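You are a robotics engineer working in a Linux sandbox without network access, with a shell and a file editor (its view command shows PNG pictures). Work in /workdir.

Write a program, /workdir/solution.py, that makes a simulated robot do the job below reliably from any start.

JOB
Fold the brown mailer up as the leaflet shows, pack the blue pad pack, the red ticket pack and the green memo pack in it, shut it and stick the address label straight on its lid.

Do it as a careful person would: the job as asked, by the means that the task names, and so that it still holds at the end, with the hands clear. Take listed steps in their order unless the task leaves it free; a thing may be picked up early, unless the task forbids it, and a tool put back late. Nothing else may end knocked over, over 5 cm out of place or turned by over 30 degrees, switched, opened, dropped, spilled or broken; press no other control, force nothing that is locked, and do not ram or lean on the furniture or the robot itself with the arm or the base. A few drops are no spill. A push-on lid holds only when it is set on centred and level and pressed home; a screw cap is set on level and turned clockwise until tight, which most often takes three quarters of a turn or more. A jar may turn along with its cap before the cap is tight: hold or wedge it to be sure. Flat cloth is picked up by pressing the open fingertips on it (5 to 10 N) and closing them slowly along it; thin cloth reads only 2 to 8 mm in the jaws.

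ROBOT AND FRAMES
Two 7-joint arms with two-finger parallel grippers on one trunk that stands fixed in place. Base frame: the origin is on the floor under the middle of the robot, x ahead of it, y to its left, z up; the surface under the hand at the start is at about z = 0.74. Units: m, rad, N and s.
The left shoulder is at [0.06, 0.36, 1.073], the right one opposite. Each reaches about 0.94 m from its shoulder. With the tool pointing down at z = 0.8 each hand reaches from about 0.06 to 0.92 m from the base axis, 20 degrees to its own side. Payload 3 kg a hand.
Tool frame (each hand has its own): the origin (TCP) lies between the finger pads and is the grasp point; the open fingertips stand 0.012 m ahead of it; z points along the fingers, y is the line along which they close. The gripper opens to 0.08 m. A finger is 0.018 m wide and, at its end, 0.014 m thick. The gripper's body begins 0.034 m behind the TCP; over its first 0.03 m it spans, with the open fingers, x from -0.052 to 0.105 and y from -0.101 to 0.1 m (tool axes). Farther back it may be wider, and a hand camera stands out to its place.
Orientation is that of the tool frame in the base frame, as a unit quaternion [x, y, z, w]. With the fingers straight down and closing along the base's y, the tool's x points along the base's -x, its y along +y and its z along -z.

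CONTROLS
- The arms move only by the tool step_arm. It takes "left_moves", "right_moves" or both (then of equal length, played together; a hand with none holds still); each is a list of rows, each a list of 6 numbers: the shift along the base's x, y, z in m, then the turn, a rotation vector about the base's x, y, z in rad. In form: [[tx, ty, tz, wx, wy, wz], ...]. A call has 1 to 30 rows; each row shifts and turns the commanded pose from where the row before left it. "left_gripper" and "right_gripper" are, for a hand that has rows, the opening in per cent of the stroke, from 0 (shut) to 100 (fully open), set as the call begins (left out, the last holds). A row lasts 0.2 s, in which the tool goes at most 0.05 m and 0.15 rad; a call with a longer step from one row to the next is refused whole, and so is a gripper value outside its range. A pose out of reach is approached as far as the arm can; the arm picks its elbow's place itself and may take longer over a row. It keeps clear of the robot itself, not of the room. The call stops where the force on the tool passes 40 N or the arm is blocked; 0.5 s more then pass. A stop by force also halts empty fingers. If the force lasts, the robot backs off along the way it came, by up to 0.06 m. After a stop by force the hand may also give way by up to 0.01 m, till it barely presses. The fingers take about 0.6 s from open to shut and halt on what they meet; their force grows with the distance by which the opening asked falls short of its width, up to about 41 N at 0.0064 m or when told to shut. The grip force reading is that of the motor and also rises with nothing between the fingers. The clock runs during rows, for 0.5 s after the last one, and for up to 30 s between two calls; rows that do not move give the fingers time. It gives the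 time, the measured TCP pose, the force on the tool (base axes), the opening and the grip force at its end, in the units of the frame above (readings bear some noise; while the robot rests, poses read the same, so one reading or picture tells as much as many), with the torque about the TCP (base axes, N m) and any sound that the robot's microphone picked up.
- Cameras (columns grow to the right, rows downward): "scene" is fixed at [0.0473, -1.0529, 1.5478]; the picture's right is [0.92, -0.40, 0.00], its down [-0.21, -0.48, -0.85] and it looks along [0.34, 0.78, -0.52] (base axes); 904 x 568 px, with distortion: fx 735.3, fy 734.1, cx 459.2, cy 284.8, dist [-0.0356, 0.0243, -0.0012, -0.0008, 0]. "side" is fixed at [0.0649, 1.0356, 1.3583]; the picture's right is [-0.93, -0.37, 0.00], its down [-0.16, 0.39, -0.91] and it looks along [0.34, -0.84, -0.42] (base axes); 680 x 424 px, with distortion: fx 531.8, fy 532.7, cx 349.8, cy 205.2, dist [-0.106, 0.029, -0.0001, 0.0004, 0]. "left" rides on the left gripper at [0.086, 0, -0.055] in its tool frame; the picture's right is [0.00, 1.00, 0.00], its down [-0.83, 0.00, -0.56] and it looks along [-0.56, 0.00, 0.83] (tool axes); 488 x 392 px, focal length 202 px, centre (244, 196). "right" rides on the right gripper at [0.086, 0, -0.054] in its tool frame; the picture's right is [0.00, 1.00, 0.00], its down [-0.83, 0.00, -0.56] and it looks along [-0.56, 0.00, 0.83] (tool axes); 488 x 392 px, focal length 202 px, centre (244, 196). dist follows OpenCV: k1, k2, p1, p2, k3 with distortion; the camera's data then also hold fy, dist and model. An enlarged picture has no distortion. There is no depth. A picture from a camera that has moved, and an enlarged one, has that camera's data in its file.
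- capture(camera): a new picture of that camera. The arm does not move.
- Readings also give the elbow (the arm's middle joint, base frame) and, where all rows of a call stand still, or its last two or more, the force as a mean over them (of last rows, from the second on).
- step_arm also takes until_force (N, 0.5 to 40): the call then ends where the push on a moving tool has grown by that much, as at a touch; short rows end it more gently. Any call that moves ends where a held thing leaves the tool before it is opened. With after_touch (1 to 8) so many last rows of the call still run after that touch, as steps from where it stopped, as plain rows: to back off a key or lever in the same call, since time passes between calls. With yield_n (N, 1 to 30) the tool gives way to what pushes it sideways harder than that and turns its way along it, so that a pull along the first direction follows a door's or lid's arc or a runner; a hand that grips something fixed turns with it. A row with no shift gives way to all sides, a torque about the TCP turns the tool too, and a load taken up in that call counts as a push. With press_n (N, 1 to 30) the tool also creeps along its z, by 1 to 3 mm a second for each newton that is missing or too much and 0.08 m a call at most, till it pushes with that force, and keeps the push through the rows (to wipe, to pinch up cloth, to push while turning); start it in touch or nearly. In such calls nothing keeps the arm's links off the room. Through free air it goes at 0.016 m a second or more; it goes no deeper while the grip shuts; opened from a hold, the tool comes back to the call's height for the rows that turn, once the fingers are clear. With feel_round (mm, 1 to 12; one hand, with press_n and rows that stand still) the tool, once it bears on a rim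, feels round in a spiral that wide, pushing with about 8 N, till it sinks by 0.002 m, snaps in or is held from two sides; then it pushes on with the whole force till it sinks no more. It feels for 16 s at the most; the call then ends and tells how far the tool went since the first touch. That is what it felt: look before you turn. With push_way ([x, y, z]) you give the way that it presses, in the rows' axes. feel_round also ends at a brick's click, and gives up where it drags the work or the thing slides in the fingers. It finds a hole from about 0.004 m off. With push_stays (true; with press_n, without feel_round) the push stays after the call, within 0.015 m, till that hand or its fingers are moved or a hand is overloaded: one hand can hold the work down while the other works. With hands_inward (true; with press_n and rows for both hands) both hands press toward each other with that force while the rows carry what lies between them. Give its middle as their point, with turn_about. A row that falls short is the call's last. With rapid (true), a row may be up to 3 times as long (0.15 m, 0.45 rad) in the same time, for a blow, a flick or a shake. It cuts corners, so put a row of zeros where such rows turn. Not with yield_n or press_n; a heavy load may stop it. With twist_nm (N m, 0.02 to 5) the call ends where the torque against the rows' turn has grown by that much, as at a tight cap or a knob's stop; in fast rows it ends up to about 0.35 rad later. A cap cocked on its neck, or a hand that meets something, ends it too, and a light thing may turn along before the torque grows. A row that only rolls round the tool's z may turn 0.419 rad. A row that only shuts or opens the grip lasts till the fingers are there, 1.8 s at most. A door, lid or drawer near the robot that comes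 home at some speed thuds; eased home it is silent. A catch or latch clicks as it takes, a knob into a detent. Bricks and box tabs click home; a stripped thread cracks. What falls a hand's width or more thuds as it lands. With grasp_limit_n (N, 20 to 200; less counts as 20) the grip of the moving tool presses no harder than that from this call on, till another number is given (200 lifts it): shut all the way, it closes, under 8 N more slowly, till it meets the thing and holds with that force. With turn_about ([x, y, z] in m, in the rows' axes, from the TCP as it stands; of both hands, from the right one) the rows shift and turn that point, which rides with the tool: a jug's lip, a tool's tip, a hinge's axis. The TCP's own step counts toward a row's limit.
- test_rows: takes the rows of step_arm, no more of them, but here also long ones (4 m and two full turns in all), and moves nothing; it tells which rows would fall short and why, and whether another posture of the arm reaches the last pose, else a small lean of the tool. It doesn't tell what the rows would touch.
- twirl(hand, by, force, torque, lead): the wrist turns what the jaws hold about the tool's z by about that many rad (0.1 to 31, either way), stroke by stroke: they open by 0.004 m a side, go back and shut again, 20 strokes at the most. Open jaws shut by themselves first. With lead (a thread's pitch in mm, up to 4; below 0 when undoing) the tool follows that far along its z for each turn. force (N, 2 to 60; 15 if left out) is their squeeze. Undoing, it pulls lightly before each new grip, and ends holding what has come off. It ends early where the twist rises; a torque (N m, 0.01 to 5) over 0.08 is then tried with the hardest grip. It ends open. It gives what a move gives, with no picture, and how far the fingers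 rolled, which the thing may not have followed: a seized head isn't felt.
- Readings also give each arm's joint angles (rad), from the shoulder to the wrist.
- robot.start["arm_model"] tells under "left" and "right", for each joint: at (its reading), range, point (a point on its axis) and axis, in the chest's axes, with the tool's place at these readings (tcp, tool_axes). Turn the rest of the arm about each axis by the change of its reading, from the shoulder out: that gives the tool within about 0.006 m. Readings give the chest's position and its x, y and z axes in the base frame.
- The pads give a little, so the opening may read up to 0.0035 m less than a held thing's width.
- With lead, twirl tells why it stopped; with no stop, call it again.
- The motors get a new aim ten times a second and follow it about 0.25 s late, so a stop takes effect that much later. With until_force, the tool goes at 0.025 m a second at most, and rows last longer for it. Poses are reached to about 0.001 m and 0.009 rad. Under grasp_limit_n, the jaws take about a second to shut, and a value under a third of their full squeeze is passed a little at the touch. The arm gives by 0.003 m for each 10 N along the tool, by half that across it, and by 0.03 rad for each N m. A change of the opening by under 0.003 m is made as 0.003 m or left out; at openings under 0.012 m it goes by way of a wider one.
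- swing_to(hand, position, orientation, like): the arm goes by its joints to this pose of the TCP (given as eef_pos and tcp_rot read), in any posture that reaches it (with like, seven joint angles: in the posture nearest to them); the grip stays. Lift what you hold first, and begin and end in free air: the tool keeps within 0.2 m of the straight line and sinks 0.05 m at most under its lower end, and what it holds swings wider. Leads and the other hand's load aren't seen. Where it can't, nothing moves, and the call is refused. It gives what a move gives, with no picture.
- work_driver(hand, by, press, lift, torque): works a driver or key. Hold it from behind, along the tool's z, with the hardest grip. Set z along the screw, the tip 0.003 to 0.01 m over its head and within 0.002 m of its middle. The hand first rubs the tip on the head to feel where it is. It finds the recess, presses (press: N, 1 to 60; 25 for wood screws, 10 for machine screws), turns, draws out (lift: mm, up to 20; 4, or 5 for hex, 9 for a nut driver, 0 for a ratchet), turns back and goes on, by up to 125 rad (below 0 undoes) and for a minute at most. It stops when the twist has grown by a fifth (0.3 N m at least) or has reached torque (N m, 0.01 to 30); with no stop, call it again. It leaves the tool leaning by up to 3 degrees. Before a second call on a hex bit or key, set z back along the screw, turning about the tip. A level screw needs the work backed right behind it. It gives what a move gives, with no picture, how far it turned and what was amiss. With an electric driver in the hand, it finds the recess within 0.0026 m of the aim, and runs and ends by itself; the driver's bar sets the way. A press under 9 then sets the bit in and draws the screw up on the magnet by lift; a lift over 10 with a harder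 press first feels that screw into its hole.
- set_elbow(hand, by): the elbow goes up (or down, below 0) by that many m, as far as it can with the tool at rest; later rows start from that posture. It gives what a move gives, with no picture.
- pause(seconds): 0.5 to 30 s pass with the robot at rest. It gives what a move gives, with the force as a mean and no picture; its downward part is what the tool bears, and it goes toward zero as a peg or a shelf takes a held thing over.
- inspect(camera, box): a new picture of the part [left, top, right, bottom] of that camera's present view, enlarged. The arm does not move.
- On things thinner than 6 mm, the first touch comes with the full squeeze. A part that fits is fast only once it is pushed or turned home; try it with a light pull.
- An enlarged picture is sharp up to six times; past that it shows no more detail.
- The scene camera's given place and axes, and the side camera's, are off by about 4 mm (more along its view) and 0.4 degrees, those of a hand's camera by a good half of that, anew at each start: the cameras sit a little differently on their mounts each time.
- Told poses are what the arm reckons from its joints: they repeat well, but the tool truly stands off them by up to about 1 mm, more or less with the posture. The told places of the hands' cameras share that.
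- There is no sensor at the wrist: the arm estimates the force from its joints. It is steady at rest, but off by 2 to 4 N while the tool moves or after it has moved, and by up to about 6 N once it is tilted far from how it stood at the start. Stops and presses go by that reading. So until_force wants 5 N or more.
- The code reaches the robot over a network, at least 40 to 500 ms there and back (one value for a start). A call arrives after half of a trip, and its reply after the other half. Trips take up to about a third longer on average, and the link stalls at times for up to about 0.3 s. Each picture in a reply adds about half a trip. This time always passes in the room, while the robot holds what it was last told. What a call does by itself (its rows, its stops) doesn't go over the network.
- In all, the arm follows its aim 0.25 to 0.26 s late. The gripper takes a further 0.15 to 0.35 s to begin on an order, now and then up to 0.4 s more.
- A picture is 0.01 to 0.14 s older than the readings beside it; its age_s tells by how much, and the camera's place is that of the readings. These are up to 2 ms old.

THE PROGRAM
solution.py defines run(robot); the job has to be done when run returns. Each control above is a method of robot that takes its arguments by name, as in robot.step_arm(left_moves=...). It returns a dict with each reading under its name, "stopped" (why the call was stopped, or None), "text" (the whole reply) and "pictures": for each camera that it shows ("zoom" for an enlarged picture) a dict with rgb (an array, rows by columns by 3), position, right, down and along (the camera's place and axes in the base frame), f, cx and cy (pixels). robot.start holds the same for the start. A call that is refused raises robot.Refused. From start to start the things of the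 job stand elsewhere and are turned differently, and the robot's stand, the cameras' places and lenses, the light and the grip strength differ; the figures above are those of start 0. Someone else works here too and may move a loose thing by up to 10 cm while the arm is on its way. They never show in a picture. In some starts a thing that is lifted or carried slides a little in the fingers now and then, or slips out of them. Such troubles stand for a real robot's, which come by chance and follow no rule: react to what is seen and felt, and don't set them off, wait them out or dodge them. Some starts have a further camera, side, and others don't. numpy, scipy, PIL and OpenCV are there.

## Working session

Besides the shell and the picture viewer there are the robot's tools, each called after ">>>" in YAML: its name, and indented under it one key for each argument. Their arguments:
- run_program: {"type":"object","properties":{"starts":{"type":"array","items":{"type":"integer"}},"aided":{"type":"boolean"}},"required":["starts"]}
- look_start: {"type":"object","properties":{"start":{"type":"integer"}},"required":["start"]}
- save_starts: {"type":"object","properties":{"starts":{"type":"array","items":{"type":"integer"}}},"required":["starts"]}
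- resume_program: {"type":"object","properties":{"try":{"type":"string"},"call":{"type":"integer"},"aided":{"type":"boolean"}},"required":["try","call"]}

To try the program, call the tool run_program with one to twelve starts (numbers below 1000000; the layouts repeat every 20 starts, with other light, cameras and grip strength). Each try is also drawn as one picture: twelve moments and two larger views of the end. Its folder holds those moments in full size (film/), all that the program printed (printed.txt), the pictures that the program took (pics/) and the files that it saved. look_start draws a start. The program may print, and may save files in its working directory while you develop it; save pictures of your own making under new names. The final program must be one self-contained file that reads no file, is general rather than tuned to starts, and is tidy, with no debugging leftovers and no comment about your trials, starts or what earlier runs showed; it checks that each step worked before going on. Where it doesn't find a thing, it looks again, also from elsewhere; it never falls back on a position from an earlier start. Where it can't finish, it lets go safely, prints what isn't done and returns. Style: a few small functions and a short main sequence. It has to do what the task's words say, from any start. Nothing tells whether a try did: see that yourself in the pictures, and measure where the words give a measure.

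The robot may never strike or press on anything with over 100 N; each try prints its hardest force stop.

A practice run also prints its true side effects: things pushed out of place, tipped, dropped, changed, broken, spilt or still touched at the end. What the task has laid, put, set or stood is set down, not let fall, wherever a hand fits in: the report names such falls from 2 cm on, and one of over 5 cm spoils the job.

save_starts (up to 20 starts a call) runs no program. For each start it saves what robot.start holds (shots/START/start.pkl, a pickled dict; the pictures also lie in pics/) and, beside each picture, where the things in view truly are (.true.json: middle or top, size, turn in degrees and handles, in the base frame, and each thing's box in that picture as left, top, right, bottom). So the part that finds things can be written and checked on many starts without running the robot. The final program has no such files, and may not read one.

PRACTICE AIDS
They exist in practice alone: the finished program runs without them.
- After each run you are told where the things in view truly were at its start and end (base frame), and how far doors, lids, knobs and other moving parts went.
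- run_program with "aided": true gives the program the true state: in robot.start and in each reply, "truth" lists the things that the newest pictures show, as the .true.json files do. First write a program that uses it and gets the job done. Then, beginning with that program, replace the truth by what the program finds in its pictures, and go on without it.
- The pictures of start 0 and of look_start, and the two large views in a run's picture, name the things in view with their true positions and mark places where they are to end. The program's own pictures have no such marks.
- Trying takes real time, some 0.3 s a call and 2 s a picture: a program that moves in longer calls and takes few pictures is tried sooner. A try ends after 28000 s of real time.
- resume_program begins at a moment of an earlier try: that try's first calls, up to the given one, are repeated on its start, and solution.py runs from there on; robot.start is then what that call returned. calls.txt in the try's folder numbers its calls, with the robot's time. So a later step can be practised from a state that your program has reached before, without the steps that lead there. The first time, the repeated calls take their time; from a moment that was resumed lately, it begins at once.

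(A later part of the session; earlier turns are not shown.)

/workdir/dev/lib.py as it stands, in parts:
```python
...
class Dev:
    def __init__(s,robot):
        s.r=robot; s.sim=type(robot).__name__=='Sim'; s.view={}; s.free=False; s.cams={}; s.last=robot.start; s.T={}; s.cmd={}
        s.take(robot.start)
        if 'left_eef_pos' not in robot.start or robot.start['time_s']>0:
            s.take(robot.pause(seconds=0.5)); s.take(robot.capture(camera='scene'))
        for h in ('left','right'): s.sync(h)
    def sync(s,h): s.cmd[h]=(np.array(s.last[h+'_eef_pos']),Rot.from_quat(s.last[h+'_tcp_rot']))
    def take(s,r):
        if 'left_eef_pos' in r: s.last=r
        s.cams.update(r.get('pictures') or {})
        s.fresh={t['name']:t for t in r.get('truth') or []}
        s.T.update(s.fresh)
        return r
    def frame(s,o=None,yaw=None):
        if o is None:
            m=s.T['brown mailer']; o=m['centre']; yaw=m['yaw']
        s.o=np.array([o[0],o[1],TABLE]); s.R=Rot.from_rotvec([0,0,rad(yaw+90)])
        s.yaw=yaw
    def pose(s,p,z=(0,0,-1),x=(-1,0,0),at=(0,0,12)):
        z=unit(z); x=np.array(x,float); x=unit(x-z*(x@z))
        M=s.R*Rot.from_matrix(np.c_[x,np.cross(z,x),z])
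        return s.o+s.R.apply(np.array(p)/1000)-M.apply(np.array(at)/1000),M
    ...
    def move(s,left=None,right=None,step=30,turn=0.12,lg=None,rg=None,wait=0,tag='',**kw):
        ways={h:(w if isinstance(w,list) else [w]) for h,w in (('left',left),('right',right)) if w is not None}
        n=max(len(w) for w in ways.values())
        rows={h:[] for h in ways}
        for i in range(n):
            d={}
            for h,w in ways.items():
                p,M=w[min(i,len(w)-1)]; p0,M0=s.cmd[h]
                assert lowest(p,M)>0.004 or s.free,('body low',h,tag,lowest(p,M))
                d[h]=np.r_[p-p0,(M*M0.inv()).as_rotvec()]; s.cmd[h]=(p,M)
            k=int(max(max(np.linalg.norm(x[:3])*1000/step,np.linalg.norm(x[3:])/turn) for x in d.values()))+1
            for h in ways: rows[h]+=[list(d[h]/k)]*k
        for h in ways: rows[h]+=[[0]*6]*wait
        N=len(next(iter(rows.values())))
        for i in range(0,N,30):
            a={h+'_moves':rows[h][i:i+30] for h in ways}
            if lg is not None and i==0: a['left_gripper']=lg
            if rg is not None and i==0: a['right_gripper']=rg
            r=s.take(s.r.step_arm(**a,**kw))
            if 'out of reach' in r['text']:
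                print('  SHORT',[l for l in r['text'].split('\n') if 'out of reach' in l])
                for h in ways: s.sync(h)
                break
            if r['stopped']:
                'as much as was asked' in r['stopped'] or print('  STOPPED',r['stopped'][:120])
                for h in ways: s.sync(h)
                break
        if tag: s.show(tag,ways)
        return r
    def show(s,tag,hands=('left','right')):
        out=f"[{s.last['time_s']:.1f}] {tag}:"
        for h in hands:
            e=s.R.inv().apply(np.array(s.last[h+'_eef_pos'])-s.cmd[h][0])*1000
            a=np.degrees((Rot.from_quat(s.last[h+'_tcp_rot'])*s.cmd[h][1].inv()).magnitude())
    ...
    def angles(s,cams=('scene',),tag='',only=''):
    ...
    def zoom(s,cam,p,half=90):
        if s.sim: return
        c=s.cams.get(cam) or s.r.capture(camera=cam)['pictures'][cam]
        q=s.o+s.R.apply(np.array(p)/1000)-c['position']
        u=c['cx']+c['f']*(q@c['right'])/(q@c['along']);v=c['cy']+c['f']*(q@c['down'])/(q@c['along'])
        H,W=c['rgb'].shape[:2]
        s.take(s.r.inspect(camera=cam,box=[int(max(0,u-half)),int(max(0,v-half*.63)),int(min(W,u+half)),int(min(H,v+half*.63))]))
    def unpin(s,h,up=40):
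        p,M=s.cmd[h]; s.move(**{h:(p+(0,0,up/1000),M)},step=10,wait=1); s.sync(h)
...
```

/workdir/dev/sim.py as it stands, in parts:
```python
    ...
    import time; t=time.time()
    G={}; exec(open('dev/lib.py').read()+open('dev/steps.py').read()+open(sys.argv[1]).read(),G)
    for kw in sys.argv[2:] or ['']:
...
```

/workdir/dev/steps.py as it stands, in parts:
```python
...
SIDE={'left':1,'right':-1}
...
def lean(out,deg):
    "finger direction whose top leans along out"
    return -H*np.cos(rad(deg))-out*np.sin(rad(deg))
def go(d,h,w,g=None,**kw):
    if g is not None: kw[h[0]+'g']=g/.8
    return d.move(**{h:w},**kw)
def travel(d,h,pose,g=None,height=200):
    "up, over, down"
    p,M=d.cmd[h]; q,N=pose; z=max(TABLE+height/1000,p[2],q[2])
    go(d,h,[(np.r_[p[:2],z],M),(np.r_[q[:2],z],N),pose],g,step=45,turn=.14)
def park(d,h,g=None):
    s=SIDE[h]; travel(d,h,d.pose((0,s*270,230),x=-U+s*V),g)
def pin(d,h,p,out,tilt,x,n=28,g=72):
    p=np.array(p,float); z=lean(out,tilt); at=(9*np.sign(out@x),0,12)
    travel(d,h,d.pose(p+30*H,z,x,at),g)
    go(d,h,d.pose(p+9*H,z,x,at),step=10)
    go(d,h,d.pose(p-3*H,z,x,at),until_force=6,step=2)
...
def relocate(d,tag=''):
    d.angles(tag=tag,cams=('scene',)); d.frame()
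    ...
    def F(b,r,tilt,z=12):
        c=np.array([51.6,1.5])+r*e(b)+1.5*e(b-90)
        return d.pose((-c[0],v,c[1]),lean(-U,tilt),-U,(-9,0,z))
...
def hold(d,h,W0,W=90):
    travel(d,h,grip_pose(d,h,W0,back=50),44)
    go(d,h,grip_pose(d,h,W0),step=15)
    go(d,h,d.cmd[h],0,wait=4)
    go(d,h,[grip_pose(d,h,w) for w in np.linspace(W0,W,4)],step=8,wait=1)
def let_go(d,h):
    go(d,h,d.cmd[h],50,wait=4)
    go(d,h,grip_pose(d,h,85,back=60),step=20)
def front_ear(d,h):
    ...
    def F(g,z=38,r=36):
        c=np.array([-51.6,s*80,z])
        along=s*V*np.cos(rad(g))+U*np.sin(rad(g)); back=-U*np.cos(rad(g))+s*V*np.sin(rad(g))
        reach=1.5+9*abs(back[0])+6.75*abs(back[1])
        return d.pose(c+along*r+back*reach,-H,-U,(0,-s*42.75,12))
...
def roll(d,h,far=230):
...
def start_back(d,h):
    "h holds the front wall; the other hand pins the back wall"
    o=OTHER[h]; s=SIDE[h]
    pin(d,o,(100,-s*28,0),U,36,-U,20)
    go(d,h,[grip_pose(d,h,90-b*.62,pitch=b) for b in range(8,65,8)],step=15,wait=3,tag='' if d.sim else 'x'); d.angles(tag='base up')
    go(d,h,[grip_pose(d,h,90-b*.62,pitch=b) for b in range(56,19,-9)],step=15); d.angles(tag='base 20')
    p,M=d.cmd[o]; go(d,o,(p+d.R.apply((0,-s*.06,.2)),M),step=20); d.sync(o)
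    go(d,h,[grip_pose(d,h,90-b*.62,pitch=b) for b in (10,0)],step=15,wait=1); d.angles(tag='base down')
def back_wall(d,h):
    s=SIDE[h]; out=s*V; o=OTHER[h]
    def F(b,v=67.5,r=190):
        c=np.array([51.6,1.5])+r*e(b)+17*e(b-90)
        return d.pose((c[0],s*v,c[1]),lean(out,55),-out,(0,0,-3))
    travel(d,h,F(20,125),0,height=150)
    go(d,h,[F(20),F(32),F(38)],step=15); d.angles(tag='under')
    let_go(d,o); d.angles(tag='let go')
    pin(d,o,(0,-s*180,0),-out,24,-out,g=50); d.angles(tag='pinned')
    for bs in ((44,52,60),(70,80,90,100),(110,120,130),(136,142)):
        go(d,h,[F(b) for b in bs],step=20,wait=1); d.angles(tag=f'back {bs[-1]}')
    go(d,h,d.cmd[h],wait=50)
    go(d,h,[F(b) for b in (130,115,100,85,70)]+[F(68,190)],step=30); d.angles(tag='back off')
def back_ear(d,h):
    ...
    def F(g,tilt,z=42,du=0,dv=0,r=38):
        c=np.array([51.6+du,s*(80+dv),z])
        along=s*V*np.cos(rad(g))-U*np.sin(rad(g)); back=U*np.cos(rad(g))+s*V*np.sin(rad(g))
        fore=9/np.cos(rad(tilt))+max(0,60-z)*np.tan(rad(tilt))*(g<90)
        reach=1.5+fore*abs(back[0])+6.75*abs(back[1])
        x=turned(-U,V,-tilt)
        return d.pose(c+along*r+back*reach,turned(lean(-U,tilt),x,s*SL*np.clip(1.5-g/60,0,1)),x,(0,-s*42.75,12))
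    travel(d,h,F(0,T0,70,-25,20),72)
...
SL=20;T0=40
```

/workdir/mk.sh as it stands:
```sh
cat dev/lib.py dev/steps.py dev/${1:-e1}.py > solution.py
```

View /workdir/runs/029_start18/film.png

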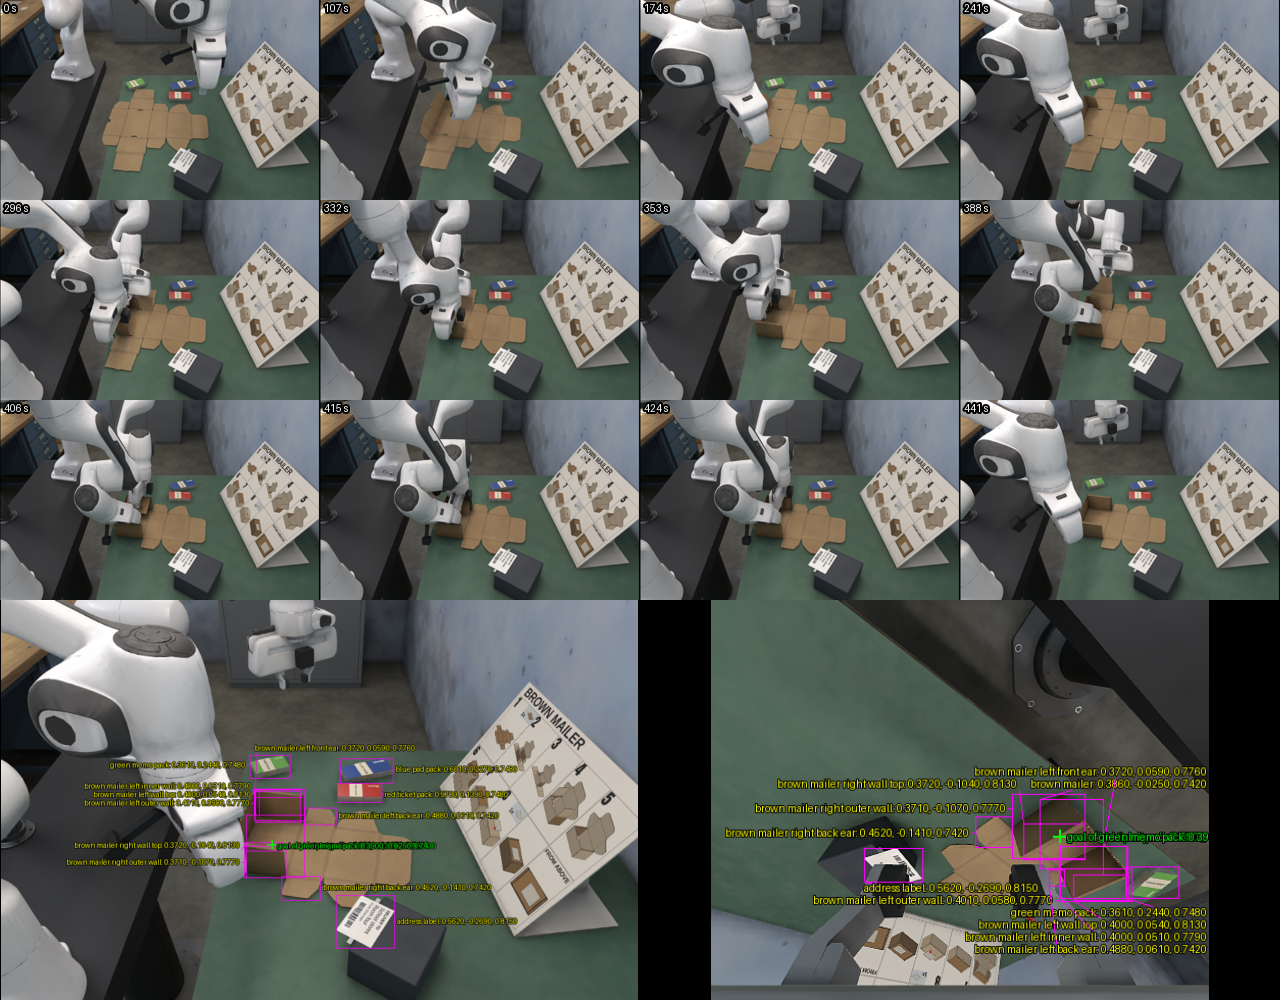

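```bash
cd /workdir
python - <<'EOF'
s=open('dev/lib.py').read()
a=s.index("            if 'out of reach' in r['text']:"); b=s.index("        if tag: s.show(tag,ways)")
s=s[:a]+'''            if 'out of reach' in r['text']:
                print('  SHORT',tag,[l for l in r['text'].split('\\n') if 'out of reach' in l])
                if s.strict: raise RuntimeError('short')
                for h in ways: s.sync(h)
                break
            if r['stopped']:
                'as much as was asked' in r['stopped'] or print('  STOPPED',r['stopped'][:120])
                goal={h:s.cmd[h] for h in ways}
                for h in ways: s.sync(h)
                if 'left the tool' in r['stopped']: return s.move(**goal,step=step,turn=turn,wait=wait,tag=tag,**kw)
                if s.strict and 'as much as' not in r['stopped']: s.show('stop'); raise RuntimeError('stop')
                break
'''+s[b:]
s=s.replace("s.free=False;","s.free=False; s.strict=not s.sim;")
open('dev/lib.py','w').write(s)
s=open('dev/steps.py').read()
s=s.replace("travel(d,h,F(20,125),0,height=150)","travel(d,h,F(20,100),0,height=150)")
open('dev/steps.py','w').write(s)
EOF
cat > dev/e3.py <<'EOF'
SIM=dict(angles={'front wall':80},edge=-100)
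def run(robot):
    d=Dev(robot); d.frame()
    park(d,'left'); hold(d,'right',78); d.angles(tag='held')
    start_back(d,'right')
    back_wall(d,'left')
    park(d,'left'); d.unpin('right'); relocate(d,'back')
    hold(d,'right',78); d.angles(tag='held')
    back_ear(d,'left'); front_ear(d,'left'); park(d,'left')
    let_go(d,'right'); park(d,'right'); relocate(d,'left ears')
    hold(d,'left',78); d.angles(tag='held')
    back_ear(d,'right'); front_ear(d,'right')
    roll(d,'right'); park(d,'right')
    let_go(d,'left'); park(d,'left'); relocate(d,'right side')
    hold(d,'right',82); d.angles(tag='held')
    roll(d,'left',far=85); park(d,'left')
    let_go(d,'right'); park(d,'right'); relocate(d,'left side')
    d.zoom('scene',(0,0,80),130)
EOF
python dev/sim.py dev/e3.py 2>&1 | cut -c1-190 | head -14; sh mk.sh e3
```

```text
== 
 held @0,-0,2,0d t0 front=90 | R.tip>front:21
 base up @28,0,48,-0d t63 back=63 front=52 | L.tip>back:12 R.tip>front:21
 base 20 @3,-0,19,0d t20 back=20 front=78 | L.tip>back:11 R.tip>front:21
 base down @0,-0,2,0d t0 back=29 front=90 | L.tip>back:10 R.tip>front:23
 under @0,-0,2,-0d t0 back=38 front=90 | L.body>llidwing:4 L.shank>tuckflap:0 R.tip>front:20 ~L.body>llidwing:0
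 let go @-2,-1,3,-0d t2 back=34 front=80 | L.shank>tuckflap:0 R.tip>front:16
 pinned @-2,-1,2,-0d t0 back=37 front=80 | L.shank>tuckflap:2 L.tip>tuckflap:2 R.tip>rinner:14
 back 60 @-2,-1,6,-0d t2 back=55 front=80 lid=6 | L.tip>tuckflap:1 R.tip>rinner:15
 back 100 @-3,-1,7,0d t2 back=96 front=80 lid=6 | L.tip>lid:1 L.tip>tuckflap:2 R.tip>rinner:20
 back 130 @-3,-1,10,0d t4 back=128 front=80 lid=7 | L.tip>lid:2 L.tip>tuckflap:2 R.tip>rinner:20 rbackear>router:2
 back 142 @-4,-1,10,0d t4 back=136 front=80 lid=13 rbe=-3 | L.tip>lid:1 L.tip>tuckflap:3 R.tip>rinner:19 base>lbackear:21 base>rbackear:21 lbackear>louter:7 rbackear>router:2 rfrontear>route
 back off @-7,-1,2,2d t0 back=78 front=80 | L.shank>tuckflap:1 L.tip>lid:2 L.tip>tuckflap:6 R.tip>rinner:21 base>lbackear:19 base>rbackear:19 lbackear>louter:5 rbackear>router:3 rfrontear>ro
 back @-7,-1,2,2d t0 back=78 front=80 | R.tip>rinner:15
```

>>> resume_program:
  try: "026_start18"
  call: 29
  aided: true

```text
start 18: the program crashed; ended at 180 s after 58 calls; force stops 0; side effects: mailer front is still touched; mailer left back ear is still touched; picture: runs/030_start18/film.png
truly, at the start (base frame, m): brown mailer middle [0.395, -0.028, 0.741], turned -95.0 degrees; blue pad pack middle [0.601, 0.227, 0.748], turned -161.0 degrees; brown mailer inside top [0.399, -0.029, 0.743], turned -95.0 degrees; red ticket pack middle [0.578, 0.139, 0.748], turned 178.0 degrees; green memo pack middle [0.365, 0.236, 0.748], turned -151.0 degrees; address label middle [0.562, -0.269, 0.816], turned -122.0 degrees; label feeder middle [0.606, -0.298, 0.777], turned -122.0 degrees; brown mailer right lid wing middle [0.558, -0.14, 0.741], turned to 0.0 degrees (shut 90.0, open 0.0); brown mailer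 right back ear middle [0.472, -0.138, 0.741], turned to 0.0 degrees (shut 90.0, open 0.0); brown mailer tuck flap middle [0.648, -0.049, 0.741], turned to -0.0 degrees (shut 90.0, open 0.0); brown mailer lid middle [0.567, -0.043, 0.741], turned to -0.0 degrees (shut 90.0, open 0.0); brown mailer left inner wall middle [0.411, 0.167, 0.741], turned to -0.0 degrees (shut 90.0, open 0.0); brown mailer back wall middle [0.482, -0.036, 0.741], turned to -0.0 degrees (shut 90.0, open 0.0); brown mailer left wall top middle [0.408, 0.129, 0.741], turned to -0.0 degrees (shut 90.0, open 0.0); brown mailer right wall top middle [0.382, -0.186, 0.741], turned to -0.0 degrees (shut 90.0, open 0.0); brown mailer right outer wall middle [0.385, -0.147, 0.741], turned to -0.0 degrees (shut 90.0, open 0.0)
truly, at the end (base frame, m): brown mailer middle [0.367, -0.033, 0.742], turned -98.0 degrees; blue pad pack middle [0.601, 0.227, 0.748], turned -161.0 degrees; brown mailer inside top [0.371, -0.033, 0.743], turned -98.0 degrees; red ticket pack middle [0.578, 0.139, 0.748], turned 178.0 degrees; green memo pack middle [0.362, 0.241, 0.748], turned -156.0 degrees; address label middle [0.562, -0.269, 0.816], turned -122.0 degrees; brown mailer left back ear middle [0.419, 0.023, 0.778], turned to 141.1 degrees (shut 90.0, open 0.0); brown mailer left outer wall middle [0.383, 0.085, 0.742], turned to 0.2 degrees (shut 90.0, open 0.0); brown mailer front wall middle [0.316, -0.026, 0.777], turned to 89.6 degrees (shut 90.0, open 0.0); brown mailer right front ear middle [0.302, -0.128, 0.776], turned to -0.8 degrees (shut 90.0, open 0.0); brown mailer left front ear middle [0.329, 0.076, 0.776], turned to -0.8 degrees (shut 90.0, open 0.0); brown mailer left wall top middle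 [0.388, 0.124, 0.742], turned to 0.2 degrees (shut 90.0, open 0.0); brown mailer left lid wing middle [0.456, 0.055, 0.859], turned to -1.1 degrees (shut 90.0, open 0.0); brown mailer left inner wall middle [0.393, 0.161, 0.742], turned to 0.2 degrees (shut 90.0, open 0.0); brown mailer right outer wall middle [0.352, -0.151, 0.742], turned to 0.1 degrees (shut 90.0, open 0.0); brown mailer back wall middle [0.425, -0.04, 0.777], turned to 78.9 degrees (shut 90.0, open 0.0)
truly, parts that move: brown mailer right lid wing turns from 90 (shut) to 0 (open) degrees: 0 at the start, 0 to 0.1 on the way, 0.1 at the end; brown mailer right back ear turns from 90 (shut) to 0 (open) degrees: 0 at the start, -4.1 to 0.1 on the way, -1.4 at the end; brown mailer tuck flap turns from 90 (shut) to 0 (open) degrees: -0 at the start, -0 to 0.3 on the way, 0.3 at the end; brown mailer lid turns from 90 (shut) to 0 (open) degrees: -0 at the start, -0 to 12.2 on the way, 1.1 at the end; brown mailer left inner wall turns from 90 (shut) to 0 (open) degrees: -0 at the start, -0 to 0.2 on the way, 0.2 at the end; brown mailer back wall turns from 90 (shut) to 0 (open) degrees: -0 at the start, -0 to 91.3 on the way, 78.9 at the end; brown mailer left wall top turns from 90 (shut) to 0 (open) degrees: -0 at the start, -0 to 0.2 on the way, 0.2 at the end; brown mailer right wall top turns from 90 (shut) to 0 (open) degrees: -0 at the start, -0.4 to 1.3 on the way, -0.4 at the end
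 held @-1,-0,2,0d t0 front=90 | 
[91.8] x: R tip[ 27.2 -43.9 141.6] err[-0.6 -0.9  0. ] 0.4d F[-1.9 -1.5 -1.9] w2.9
 base up @28,-1,48,0d t64 back=63 front=51 | 
 base 20 @3,-1,20,0d t20 back=20 front=78 | 
 base down @0,0,2,0d t0 back=20 front=90 | 
 under @0,-1,3,0d t2 back=35 front=92 | 
 let go @-1,-2,3,-1d t2 back=34 front=82 | 
 pinned @-6,-5,2,-1d t0  | 
 back 60 @-6,-5,4,-1d t1 lid=5 | 
 back 100 @-6,-5,7,-1d t2 lid=7 | 
 back 130 @-6,-5,8,-1d t3 lid=7 | 
 back 142 @-6,-5,9,-1d t4 lid=12 rbe=-4 router=3 | 
 back off @-7,-4,2,-1d t0 back=79 front=82 | 
 back @-7,-5,2,-1d t0 back=79 front=82 | 
 held @0,0,2,0d t0 back=77 front=90 | 
 behind @0,0,2,0d t0 back=75 front=90 | 
 be 30 @0,0,2,0d t0 back=91 front=90 lbe=19 | 
 be 90 @0,-1,2,0d t0 back=91 front=90 lbe=92 | 
  SHORT  ['left hand out of reach, approached as far as the arm can: row 8 (row 8: the arm would meet the other arm; short by 0.004 m and 0.017 rad)']
Traceback (most recent call last):
  File "solution.py", line 262, in run
    back_ear(d,'left'); front_ear(d,'left'); park(d,'left')
    ~~~~~~~~^^^^^^^^^^
  File "solution.py", line 250, in back_ear
    go(d,h,[F(*g) for g in gs],step=8,wait=1); d.angles(tag=f'be {gs[-1][0]}')
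    ~~^^^^^^^^^^^^^^^^^^^^^^^^^^^^^^^^^^^^^^^
  File "solution.py", line 119, in go
    return d.move(**{h:w},**kw)
           ~~~~~~^^^^^^^^^^^^^^
  File "solution.py", line 59, in move
    if s.strict: raise RuntimeError('short')
                 ^^^^^^^^^^^^^^^^^^^^^^^^^^^
RuntimeError: short
```

```bash
cd /workdir && cat dev/arms.py; tail -4 runs/030_start18/calls.txt; ls runs/030_start18/film
```

```text
"""Own kinematic model of both arms."""
import numpy as np, pickle
from scipy.spatial.transform import Rotation as Rot
MODEL=pickle.load(open('/workdir/shots/0/start.pkl','rb'))['arm_model']; CH=np.array([0,0,1.0731])
def rod(a,t):
    K=np.array([[0,-a[2],a[1]],[a[2],0,-a[0]],[-a[1],a[0],0]]); return np.eye(3)+np.sin(t)*K+(1-np.cos(t))*K@K
class Arm:
    def __init__(s,h):
        m=MODEL[h]; s.q0=np.array(m['at']); s.q=s.q0.copy(); s.lim=np.array(m['range']); s.P=np.array(m['point'])+CH
        s.A=np.array(m['axis']); s.A/=np.linalg.norm(s.A,axis=1)[:,None]; s.tcp=np.array(m['tcp'])+CH; s.M=np.array(m['tool_axes']).T
    def fk(s,q):
        R=np.eye(3); t=np.zeros(3); P=[];A=[]
        for i in range(7):
            P.append(R@s.P[i]+t); A.append(R@s.A[i]); Ri=rod(s.A[i],q[i]-s.q0[i]); t=t+R@(s.P[i]-Ri@s.P[i]); R=R@Ri
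        return R@s.tcp+t,R@s.M,np.array(P),np.array(A)
    def ik(s,p,M,n=12):
        q=s.q.copy()
        for k in range(n):
            x,R,P,A=s.fk(q); e=np.r_[p-x,Rot.from_matrix(M@R.T).as_rotvec()*.2]
            if np.abs(e).max()<2e-4 and k: break
            J=np.r_[np.cross(A,x-P).T,A.T*.2]; Ji=J.T@np.linalg.inv(J@J.T+1e-5*np.eye(6))
            z=(q-s.lim.mean(1))/(np.diff(s.lim)[:,0]/2); dq=Ji@e+(np.eye(7)-Ji@J)@(-.1*z**7)
            q=np.clip(q+dq*min(1,.3/np.abs(dq).max()),*s.lim.T)
        s.q=q; return np.abs(e).max()
    def goto(s,p,M):
        x,R,_,_=s.fk(s.q); w=Rot.from_matrix(M@R.T).as_rotvec(); n=int(max(np.linalg.norm(p-x)/.03,np.linalg.norm(w)/.15))+1
        for k in range(1,n+1): e=s.ik(x+(p-x)*k/n,Rot.from_rotvec(w*k/n).as_matrix()@R)
        return e
    def parts(s):
        "sample spheres: name -> (points, radius)"
        x,R,P,A=s.fk(s.q); L=lambda a,b,n=8:np.linspace(a,b,n); T=lambda *v:x+R@np.array(v)/1000
        return {'fore':(L(P[3],P[4]),.055),'l6':(L(P[4],T(0,0,-207),4),.05),'l7':(L(T(0,0,-225),T(0,0,-125),5),.045),
                'body':(np.r_[L(T(0,-78,-57),T(0,78,-57)),L(T(0,-78,-78),T(0,78,-78))],.026),'cam':(L(T(92,0,-64),T(92,0,-64),1),.017)}
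def gaps(a,b):
    A,B=a.parts(),b.parts()
    return {(i,j):1000*(np.linalg.norm(p[:,None]-q,axis=2).min()-r-t) for i,(p,r) in A.items() for j,(q,t) in B.items()}
84 173.6 s capture
85 177.1 s step_arm
86 177.4 s capture
87 180.3 s step_arm
00_63s.png
01_72s.png
02_78s.png
03_92s.png
04_100s.png
05_112s.png
06_121s.png
07_129s.png
08_142s.png
09_163s.png
10_171s.png
11_180s.png
```

View /workdir/runs/030_start18/film.png

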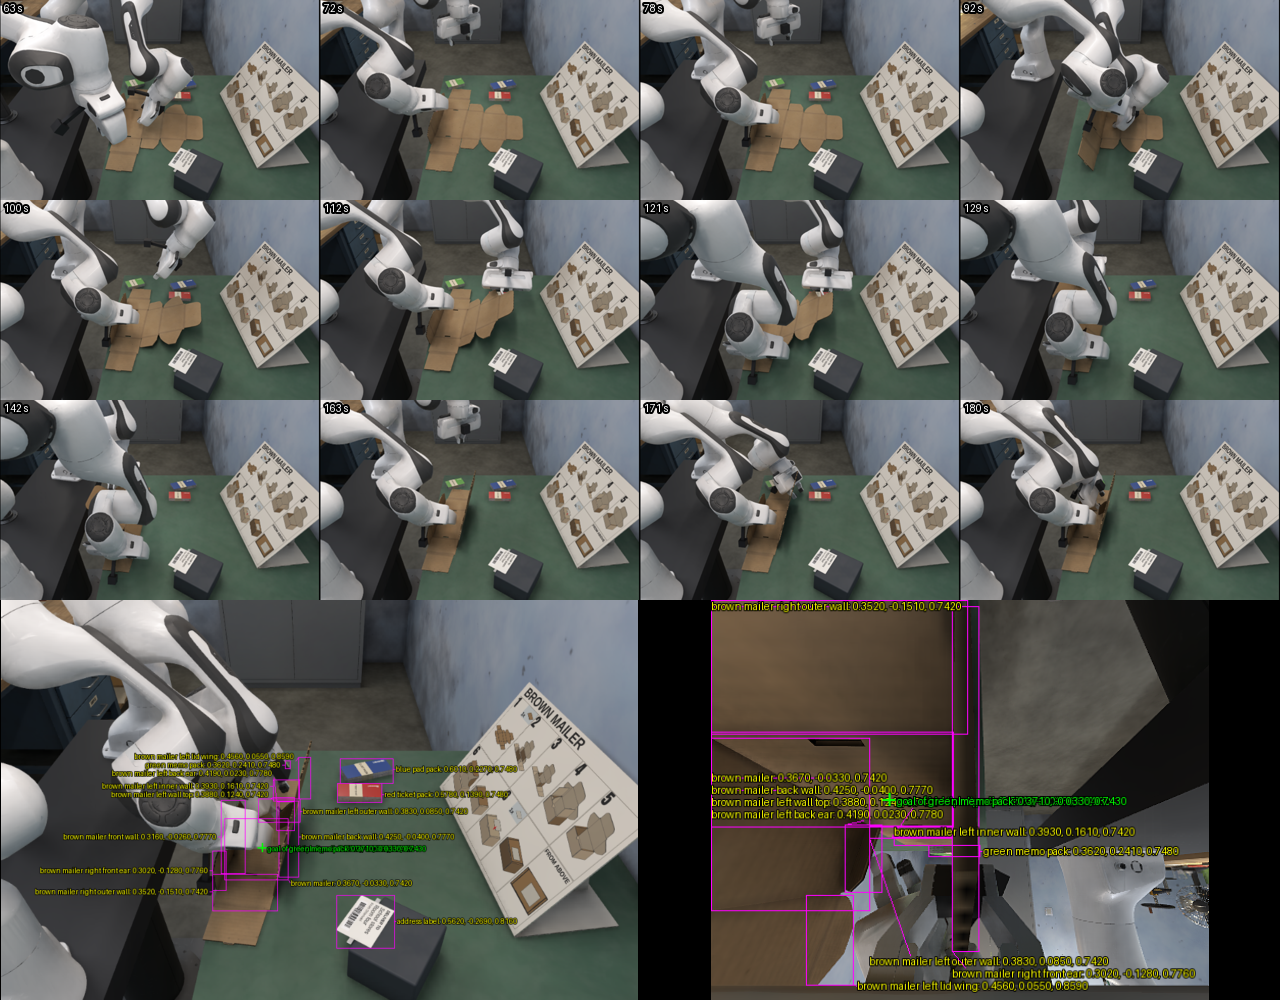

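```bash
cd /workdir && cat > dev/e3.py <<'EOF'
def run(robot):
    d=Dev(robot); d.frame()
    print({h:[round(float(x),3) for x in d.last[h+'_joint angles']] for h in SIDE},d.last['left_elbow'].tolist() if hasattr(d.last['left_elbow'],'tolist') else d.last['left_elbow'],d.last['right_elbow'])
    for name,row in dict(inward=[0,-.01,0,0,0,0],back=[.01,0,0,0,0,0],up=[0,0,.01,0,0,0],down=[0,0,-.01,0,0,0],fwd=[-.01,0,0,0,0,0],leanout=[0,0,0,-.1,0,0],leanin=[0,0,0,.1,0,0],upright=[0,0,0,0,.1,0],more=[0,0,0,0,-.1,0]).items():
        t=robot.test_rows(left_moves=[row]*3)['text']
        print(name,t[:230].replace('\n',' '))
EOF
sh mk.sh e3
```

```text
(no output)
```

>>> resume_program:
  try: "030_start18"
  call: 87
  aided: true

```text
start 18: the program ran to its end; ended at 184 s after 11 calls; force stops 0; side effects: mailer front is still touched; mailer left back ear is still touched; picture: runs/031_start18/film.png
truly, at the start (base frame, m): brown mailer middle [0.395, -0.028, 0.741], turned -95.0 degrees; blue pad pack middle [0.601, 0.227, 0.748], turned -161.0 degrees; brown mailer inside top [0.399, -0.029, 0.743], turned -95.0 degrees; red ticket pack middle [0.578, 0.139, 0.748], turned 178.0 degrees; green memo pack middle [0.365, 0.236, 0.748], turned -151.0 degrees; address label middle [0.562, -0.269, 0.816], turned -122.0 degrees; label feeder middle [0.606, -0.298, 0.777], turned -122.0 degrees; brown mailer right lid wing middle [0.558, -0.14, 0.741], turned to 0.0 degrees (shut 90.0, open 0.0); brown mailer right back ear middle [0.472, -0.138, 0.741], turned to 0.0 degrees (shut 90.0, open 0.0); brown mailer tuck flap middle [0.648, -0.049, 0.741], turned to -0.0 degrees (shut 90.0, open 0.0); brown mailer lid middle [0.567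, -0.043, 0.741], turned to -0.0 degrees (shut 90.0, open 0.0); brown mailer left inner wall middle [0.411, 0.167, 0.741], turned to -0.0 degrees (shut 90.0, open 0.0); brown mailer back wall middle [0.482, -0.036, 0.741], turned to -0.0 degrees (shut 90.0, open 0.0); brown mailer left wall top middle [0.408, 0.129, 0.741], turned to -0.0 degrees (shut 90.0, open 0.0); brown mailer right wall top middle [0.382, -0.186, 0.741], turned to -0.0 degrees (shut 90.0, open 0.0); brown mailer right outer wall middle [0.385, -0.147, 0.741], turned to -0.0 degrees (shut 90.0, open 0.0)
truly, at the end (base frame, m): brown mailer middle [0.367, -0.033, 0.742], turned -98.0 degrees; blue pad pack middle [0.601, 0.227, 0.748], turned -161.0 degrees; brown mailer inside top [0.371, -0.033, 0.743], turned -98.0 degrees; red ticket pack middle [0.578, 0.139, 0.748], turned 178.0 degrees; green memo pack middle [0.362, 0.241, 0.748], turned -156.0 degrees; address label middle [0.562, -0.269, 0.816], turned -122.0 degrees; brown mailer left back ear middle [0.419, 0.023, 0.778], turned to 140.8 degrees (shut 90.0, open 0.0); brown mailer left outer wall middle [0.383, 0.085, 0.742], turned to 0.2 degrees (shut 90.0, open 0.0); brown mailer front wall middle [0.316, -0.026, 0.777], turned to 89.6 degrees (shut 90.0, open 0.0); brown mailer right front ear middle [0.302, -0.128, 0.776], turned to -0.8 degrees (shut 90.0, open 0.0); brown mailer left front ear middle [0.329, 0.076, 0.776], turned to -0.8 degrees (shut 90.0, open 0.0); brown mailer left wall top middle [0.388, 0.124, 0.742], turned to 0.2 degrees (shut 90.0, open 0.0); brown mailer left lid wing middle [0.456, 0.055, 0.859], turned to -1.1 degrees (shut 90.0, open 0.0); brown mailer left inner wall middle [0.393, 0.161,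 0.742], turned to 0.2 degrees (shut 90.0, open 0.0); brown mailer right outer wall middle [0.352, -0.151, 0.742], turned to 0.1 degrees (shut 90.0, open 0.0); brown mailer back wall middle [0.425, -0.04, 0.776], turned to 78.6 degrees (shut 90.0, open 0.0)
truly, parts that move: brown mailer right lid wing turns from 90 (shut) to 0 (open) degrees: 0 at the start, 0 to 0.1 on the way, 0.1 at the end; brown mailer right back ear turns from 90 (shut) to 0 (open) degrees: 0 at the start, -4.1 to 0.1 on the way, -1.4 at the end; brown mailer tuck flap turns from 90 (shut) to 0 (open) degrees: -0 at the start, -0 to 0.3 on the way, 0.3 at the end; brown mailer lid turns from 90 (shut) to 0 (open) degrees: -0 at the start, -0 to 12.2 on the way, 1.1 at the end; brown mailer left inner wall turns from 90 (shut) to 0 (open) degrees: -0 at the start, -0 to 0.2 on the way, 0.2 at the end; brown mailer back wall turns from 90 (shut) to 0 (open) degrees: -0 at the start, -0 to 91.3 on the way, 78.6 at the end; brown mailer left wall top turns from 90 (shut) to 0 (open) degrees: -0 at the start, -0 to 0.2 on the way, 0.2 at the end; brown mailer right wall top turns from 90 (shut) to 0 (open) degrees: -0 at the start, -0.4 to 1.3 on the way, -0.4 at the end
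{'left': [-1.473, -0.663, 2.463, 2.271, 2.634, -0.063, -1.6], 'right': [-0.836, -0.731, 1.855, 2.805, 2.225, 0.99, -2.29]} [0.0882, 0.1111, 1.283] [-0.0338, -0.1371, 1.2928]
inward left hand would fall short: row 1, 2, 3 (row 1: the arm would meet the other arm; short by 0.01 m and 0.0 rad; another posture of the arm reaches the last pose)
back every row is in reach
up left hand would fall short: row 1, 2, 3 (row 1: the arm would meet the other arm; short by 0.009 m and 0.0 rad; another posture of the arm reaches the last pose)
down left hand would fall short: row 1, 2, 3 (row 1: the arm would meet the other arm; short by 0.01 m and 0.0 rad; another posture of the arm reaches the last pose)
fwd every row is in reach
leanout every row is in reach
leanin left hand would fall short: row 1, 2, 3 (row 1: the arm would meet the other arm; short by 0.0 m and 0.105 rad; another posture of the arm reaches the last pose)
upright left hand would fall short: row 3 (row 3: joint 3, 5 at its end (1 is at the shoulder); short by 0.001 m and 0.105 rad; another posture of the arm reaches the last pose)
more left hand would fall short: row 1, 2, 3 (row 1: the arm would meet the other arm; short by 0.0 m and 0.105 rad; another posture of the arm reaches the last pose)
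```

```bash
cd /workdir
cat > dev/e3.py <<'EOF'
def run(robot):
    d=Dev(robot); d.frame(); d.strict=False
    L=[]
    def J(tag):
        r=d.last; print(tag,np.round(r['left_joint angles'],2).tolist(),np.round(r['left_elbow'],3).tolist())
    def mv(pose,tag,n=1,wait=0):
        go(d,'left',pose,step=40,turn=.14,wait=wait); J(tag)
    J('start'); print(robot.start['arm_model']['left']['range'],robot.start['arm_model']['right']['range'])
    mv(d.pose((0,100,250)),'mid')
    mv(d.cmd['left'],'still',wait=20)
    mv(d.pose((0,100,250),x=V),'x out')
    mv(d.cmd['left'],'still',wait=20)
    mv(d.pose((0,100,250),lean(V,36),V),'lean')
    mv(d.cmd['left'],'still',wait=20)
    mv(d.pose((0,100,250)),'mid')
    mv(d.pose((0,100,250),lean(V,55),-V),'x in lean')
    mv(d.cmd['left'],'still',wait=20)
    mv(d.pose((0,100,250)),'mid')
    mv(d.pose((40,100,250),lean(-U,40),-U),'fwd lean')
    mv(d.cmd['left'],'still',wait=20)
    mv(d.pose((0,100,250)),'mid')
    for q in ([0,0,0,2.3,0,1,0],[1.0,-.6,-1,2.3,0,1,0],[-1,-.6,1,2.3,0,1,0]):
        p,M=d.cmd['left']
        try: d.take(robot.swing_to(hand='left',position=list(p),orientation=list(M.as_quat()),like=q)); d.sync('left'); J('swing %s t=%.1f'%(q,d.last['time_s']))
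        except robot.Refused as x: print('refused',str(x)[:200])
        mv(d.cmd['left'],'still',wait=10)
        mv(d.pose((30,130,250)),'moved'); mv(d.pose((0,100,250)),'back')
EOF
sh mk.sh e3
```

```text
(no output)
```

>>> run_program:
  starts: [18]
  aided: true

```text
start 18: the program ran to its end; ended at 69 s after 25 calls; force stops 0; side effects: none; picture: runs/032_start18/film.png
truly, at the start (base frame, m): brown mailer middle [0.395, -0.028, 0.741], turned -95.0 degrees; blue pad pack middle [0.601, 0.227, 0.748], turned -161.0 degrees; brown mailer inside top [0.399, -0.029, 0.743], turned -95.0 degrees; red ticket pack middle [0.578, 0.139, 0.748], turned 178.0 degrees; green memo pack middle [0.365, 0.236, 0.748], turned -151.0 degrees; address label middle [0.562, -0.269, 0.816], turned -122.0 degrees; label feeder middle [0.606, -0.298, 0.777], turned -122.0 degrees; brown mailer right lid wing middle [0.558, -0.14, 0.741], turned to 0.0 degrees (shut 90.0, open 0.0); brown mailer right back ear middle [0.472, -0.138, 0.741], turned to 0.0 degrees (shut 90.0, open 0.0); brown mailer tuck flap middle [0.648, -0.049, 0.741], turned to -0.0 degrees (shut 90.0, open 0.0); brown mailer lid middle [0.567, -0.043, 0.741], turned to -0.0 degrees (shut 90.0, open 0.0); brown mailer left inner wall middle [0.411, 0.167, 0.741], turned to -0.0 degrees (shut 90.0, open 0.0); brown mailer back wall middle [0.482, -0.036, 0.741], turned to -0.0 degrees (shut 90.0, open 0.0); brown mailer left wall top middle [0.408, 0.129, 0.741], turned to -0.0 degrees (shut 90.0, open 0.0); brown mailer right wall top middle [0.382, -0.186, 0.741], turned to -0.0 degrees (shut 90.0, open 0.0); brown mailer right outer wall middle [0.385, -0.147, 0.741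], turned to -0.0 degrees (shut 90.0, open 0.0)
truly, at the end (base frame, m): brown mailer middle [0.395, -0.028, 0.741], turned -95.0 degrees; blue pad pack middle [0.601, 0.227, 0.748], turned -161.0 degrees; brown mailer inside top [0.399, -0.029, 0.743], turned -95.0 degrees; red ticket pack middle [0.578, 0.139, 0.748], turned 178.0 degrees; green memo pack middle [0.365, 0.236, 0.748], turned -151.0 degrees; address label middle [0.562, -0.269, 0.816], turned -122.0 degrees; brown mailer left outer wall middle [0.405, 0.09, 0.741], turned to -0.0 degrees (shut 90.0, open 0.0); brown mailer left wall top middle [0.408, 0.129, 0.741], turned to -0.0 degrees (shut 90.0, open 0.0); brown mailer left front ear middle [0.318, 0.081, 0.741], turned to -0.0 degrees (shut 90.0, open 0.0); brown mailer left back ear middle [0.489, 0.067, 0.741], turned to 0.0 degrees (shut 90.0, open 0.0); brown mailer left inner wall middle [0.411, 0.167, 0.741], turned to -0.0 degrees (shut 90.0, open 0.0); brown mailer front wall middle [0.309, -0.021, 0.741], turned to -0.0 degrees (shut 90.0, open 0.0); brown mailer back wall middle [0.482, -0.036, 0.741], turned to -0.0 degrees (shut 90.0, open 0.0); label feeder middle [0.606, -0.298, 0.777], turned -122.0 degrees; brown mailer left lid wing middle [0.574, 0.055, 0.741], turned to 0.0 degrees (shut 90.0, open 0.0); brown mailer right lid wing middle [0.558, -0.14, 0.741], turned to 0.0 degrees (shut 90.0, open 0.0)
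truly, parts that move: brown mailer right lid wing turns from 90 (shut) to 0 (open) degrees: 0 at the start, 0 to 0 on the way, 0 at the end; brown mailer right back ear turns from 90 (shut) to 0 (open) degrees: 0 at the start, 0 to 0 on the way, 0 at the end; brown mailer tuck flap turns from 90 (shut) to 0 (open) degrees: -0 at the start, -0 to -0 on the way, -0 at the end; brown mailer lid turns from 90 (shut) to 0 (open) degrees: -0 at the start, -0 to -0 on the way, -0 at the end; brown mailer left inner wall turns from 90 (shut) to 0 (open) degrees: -0 at the start, -0 to -0 on the way, -0 at the end; brown mailer back wall turns from 90 (shut) to 0 (open) degrees: -0 at the start, -0 to -0 on the way, -0 at the end; brown mailer left wall top turns from 90 (shut) to 0 (open) degrees: -0 at the start, -0 to -0 on the way, -0 at the end; brown mailer right wall top turns from 90 (shut) to 0 (open) degrees: -0 at the start, -0 to -0 on the way, -0 at the end
start [0.05, -0.37, 0.06, 2.48, 0.03, 1.03, 0.09] [0.022, 0.357, 1.397]
[[-2.86234, 2.86234], [-1.72788, 1.72788], [-2.86234, 2.86234], [0.10472, 3.03687], [-2.86234, 2.86234], [-0.57596, 3.12414], [-3.64774, 2.07694]] [[-2.86234, 2.86234], [-1.72788, 1.72788], [-2.86234, 2.86234], [0.10472, 3.03687], [-2.86234, 2.86234], [-0.57596, 3.12414], [-3.64774, 2.07694]]
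mid [0.28, -0.22, 0.41, 2.49, 0.12, 0.86, 0.52] [0.055, 0.327, 1.398]
still [0.28, -0.22, 0.41, 2.49, 0.12, 0.86, 0.52] [0.055, 0.327, 1.398]
x out [0.45, -0.2, 0.25, 2.49, 0.07, 0.86, -1.01] [0.064, 0.336, 1.399]
still [0.45, -0.21, 0.25, 2.49, 0.07, 0.86, -1.01] [0.064, 0.336, 1.399]
lean [0.63, -0.28, -0.06, 2.65, 0.94, 0.68, -1.82] [0.057, 0.368, 1.399]
still [0.63, -0.28, -0.06, 2.65, 0.94, 0.68, -1.82] [0.057, 0.368, 1.399]
mid [0.15, -0.24, 0.55, 2.49, 0.15, 0.86, 0.5] [0.048, 0.319, 1.397]
x in lean [0.14, -0.24, 0.29, 2.67, 1.41, 0.96, 0.88] [0.058, 0.337, 1.399]
still [0.14, -0.24, 0.29, 2.67, 1.41, 0.96, 0.87] [0.058, 0.337, 1.399]
mid [0.18, -0.23, 0.52, 2.49, 0.16, 0.86, 0.49] [0.05, 0.32, 1.397]
fwd lean [-0.35, -0.47, 1.07, 2.77, -0.35, 0.05, 1.05] [-0.015, 0.256, 1.373]
still [-0.35, -0.46, 1.06, 2.77, -0.35, 0.05, 1.04] [-0.015, 0.256, 1.373]
mid [0.21, -0.23, 0.49, 2.49, 0.14, 0.86, 0.5] [0.051, 0.322, 1.397]
swing [0, 0, 0, 2.3, 0, 1, 0] t=47.1 [0.21, -0.23, 0.49, 2.49, 0.14, 0.86, 0.51] [0.052, 0.322, 1.397]
still [0.21, -0.23, 0.49, 2.49, 0.14, 0.86, 0.51] [0.052, 0.322, 1.397]
moved [0.16, -0.2, 0.44, 2.46, 0.11, 0.86, 0.44] [0.066, 0.323, 1.397]
back [0.21, -0.23, 0.49, 2.49, 0.14, 0.86, 0.51] [0.05, 0.323, 1.397]
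swing [1.0, -0.6, -1, 2.3, 0, 1, 0] t=54.7 [1.08, -0.22, -0.38, 2.49, -0.11, 0.85, 0.69] [0.089, 0.369, 1.398]
still [1.08, -0.22, -0.38, 2.49, -0.1, 0.85, 0.69] [0.089, 0.369, 1.398]
moved [1.03, -0.19, -0.42, 2.46, -0.1, 0.87, 0.6] [0.097, 0.364, 1.397]
back [1.06, -0.22, -0.36, 2.49, -0.1, 0.86, 0.7] [0.089, 0.367, 1.398]
swing [-1, -0.6, 1, 2.3, 0, 1, 0] t=63.3 [-0.47, -0.48, 1.13, 2.47, 0.54, 0.96, 0.2] [-0.009, 0.242, 1.37]
still [-0.46, -0.48, 1.13, 2.47, 0.54, 0.96, 0.2] [-0.009, 0.242, 1.37]
moved [-0.56, -0.41, 1.14, 2.44, 0.46, 0.94, 0.17] [0.019, 0.247, 1.377]
back [-0.46, -0.47, 1.13, 2.46, 0.52, 0.96, 0.22] [-0.008, 0.243, 1.37]
```

```bash
cd /workdir
python - <<'EOF'
s=open('dev/steps.py').read()
s=s.replace("    s=SIDE[h]; travel(d,h,d.pose((0,s*270,230),x=-U+s*V),g)","""    s=SIDE[h]; travel(d,h,d.pose((0,s*270,230),x=-U+s*V),g)
    if not d.sim and (abs(d.last[h+'_elbow'][1]-s*.38)>.04 or abs(d.last[h+'_joint angles'][0])>.7):
        p,M=d.cmd[h]; was=d.last[h+'_elbow']
        d.take(d.r.swing_to(hand=h,position=list(p),orientation=list(M.as_quat()),like=[0,-.3,0,2.5,0,1,-s*.5])); d.sync(h)
        print('  reset',h,np.array(was)*1000,np.array(d.last[h+'_elbow'])*1000)""")
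s=s.replace("s*SL*np.clip(1.5-g/60,0,1)","s*SL*np.clip(1.5-g/60,.3,1)")
open('dev/steps.py','w').write(s)
EOF
cat > dev/e3.py <<'EOF'
SIM=dict(angles={'front wall':80,'back wall':79},edge=-100)
def run(robot):
    d=Dev(robot); d.frame()
    park(d,'left'); park(d,'right')
    hold(d,'right',78); d.angles(tag='held')
    back_ear(d,'left'); front_ear(d,'left'); park(d,'left')
    let_go(d,'right'); park(d,'right'); relocate(d,'left ears')
    hold(d,'left',78); d.angles(tag='held')
    back_ear(d,'right'); front_ear(d,'right'); park(d,'right')
    roll(d,'right'); park(d,'right')
    let_go(d,'left'); park(d,'left'); relocate(d,'right side')
    hold(d,'right',82); d.angles(tag='held')
    roll(d,'left',far=85); park(d,'left')
    let_go(d,'right'); park(d,'right'); relocate(d,'left side')
    d.zoom('scene',(0,0,80),130)
EOF
python dev/sim.py dev/e3.py 2>&1 | cut -c1-190 | head -8; sh mk.sh e3; grep -n capture runs/030_start18/calls.txt | tr '\n' ';'
```

```text
== 
 held @0,-0,2,0d t0 back=78 front=90 | R.tip>front:24
 behind @0,0,2,0d t0 back=78 front=90 | R.tip>front:20 ~L.body>llidwing:3
 be 30 @-1,-0,2,0d t0 back=91 front=90 lbe=17 | L.shank>lbackear:6 L.tip>lbackear:5 R.body>rlidwing:2 R.tip>front:21 ~L.body>llidwing:0 ~R.body>lid:0 ~R.body>rlidwing:0
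 be 90 @-0,-1,2,0d t0 back=90 front=90 lbe=88 | L.tip>lbackear:4 R.body>rlidwing:1 R.tip>front:23 ~R.body>lid:0 ~R.body>rlidwing:0
 be 153 @1,-1,2,-0d t0 back=68 front=90 lbe=147 | L.tip>lbackear:5 R.tip>front:22 ~R.body>lid:1 ~R.body>rlidwing:0
 be off @0,-0,2,0d t0 back=78 front=90 lbe=86 | L.tip>lbackear:3 R.tip>front:23
 fe 60 @2,-2,2,-1d t0 back=78 front=90 lbe=86 lfe=56 | L.shank>lfrontear:5 R.tip>front:32
7:7 14.7 s capture;15:15 34.8 s capture;17:17 37.0 s capture;19:19 39.4 s capture;21:21 41.9 s capture;23:23 43.6 s capture;29:29 63.3 s capture;31:31 64.8 s capture;37:37 77.9 s capture;43:43 92.0 s capture;45:45 95.0 s capture;48:48 100.0 s capture;51:51 107.9 s capture;54:54 112.0 s capture;59:59 121.3 s capture;61:61 123.6 s capture;63:63 126.6 s capture;65:65 129.0 s capture;67:67 130.7 s capture;71:71 146.4 s capture;74:74 153.6 s capture;79:79 162.7 s capture;82:82 171.1 s capture;84:84 173.6 s capture;86:86 177.4 s capture;
```

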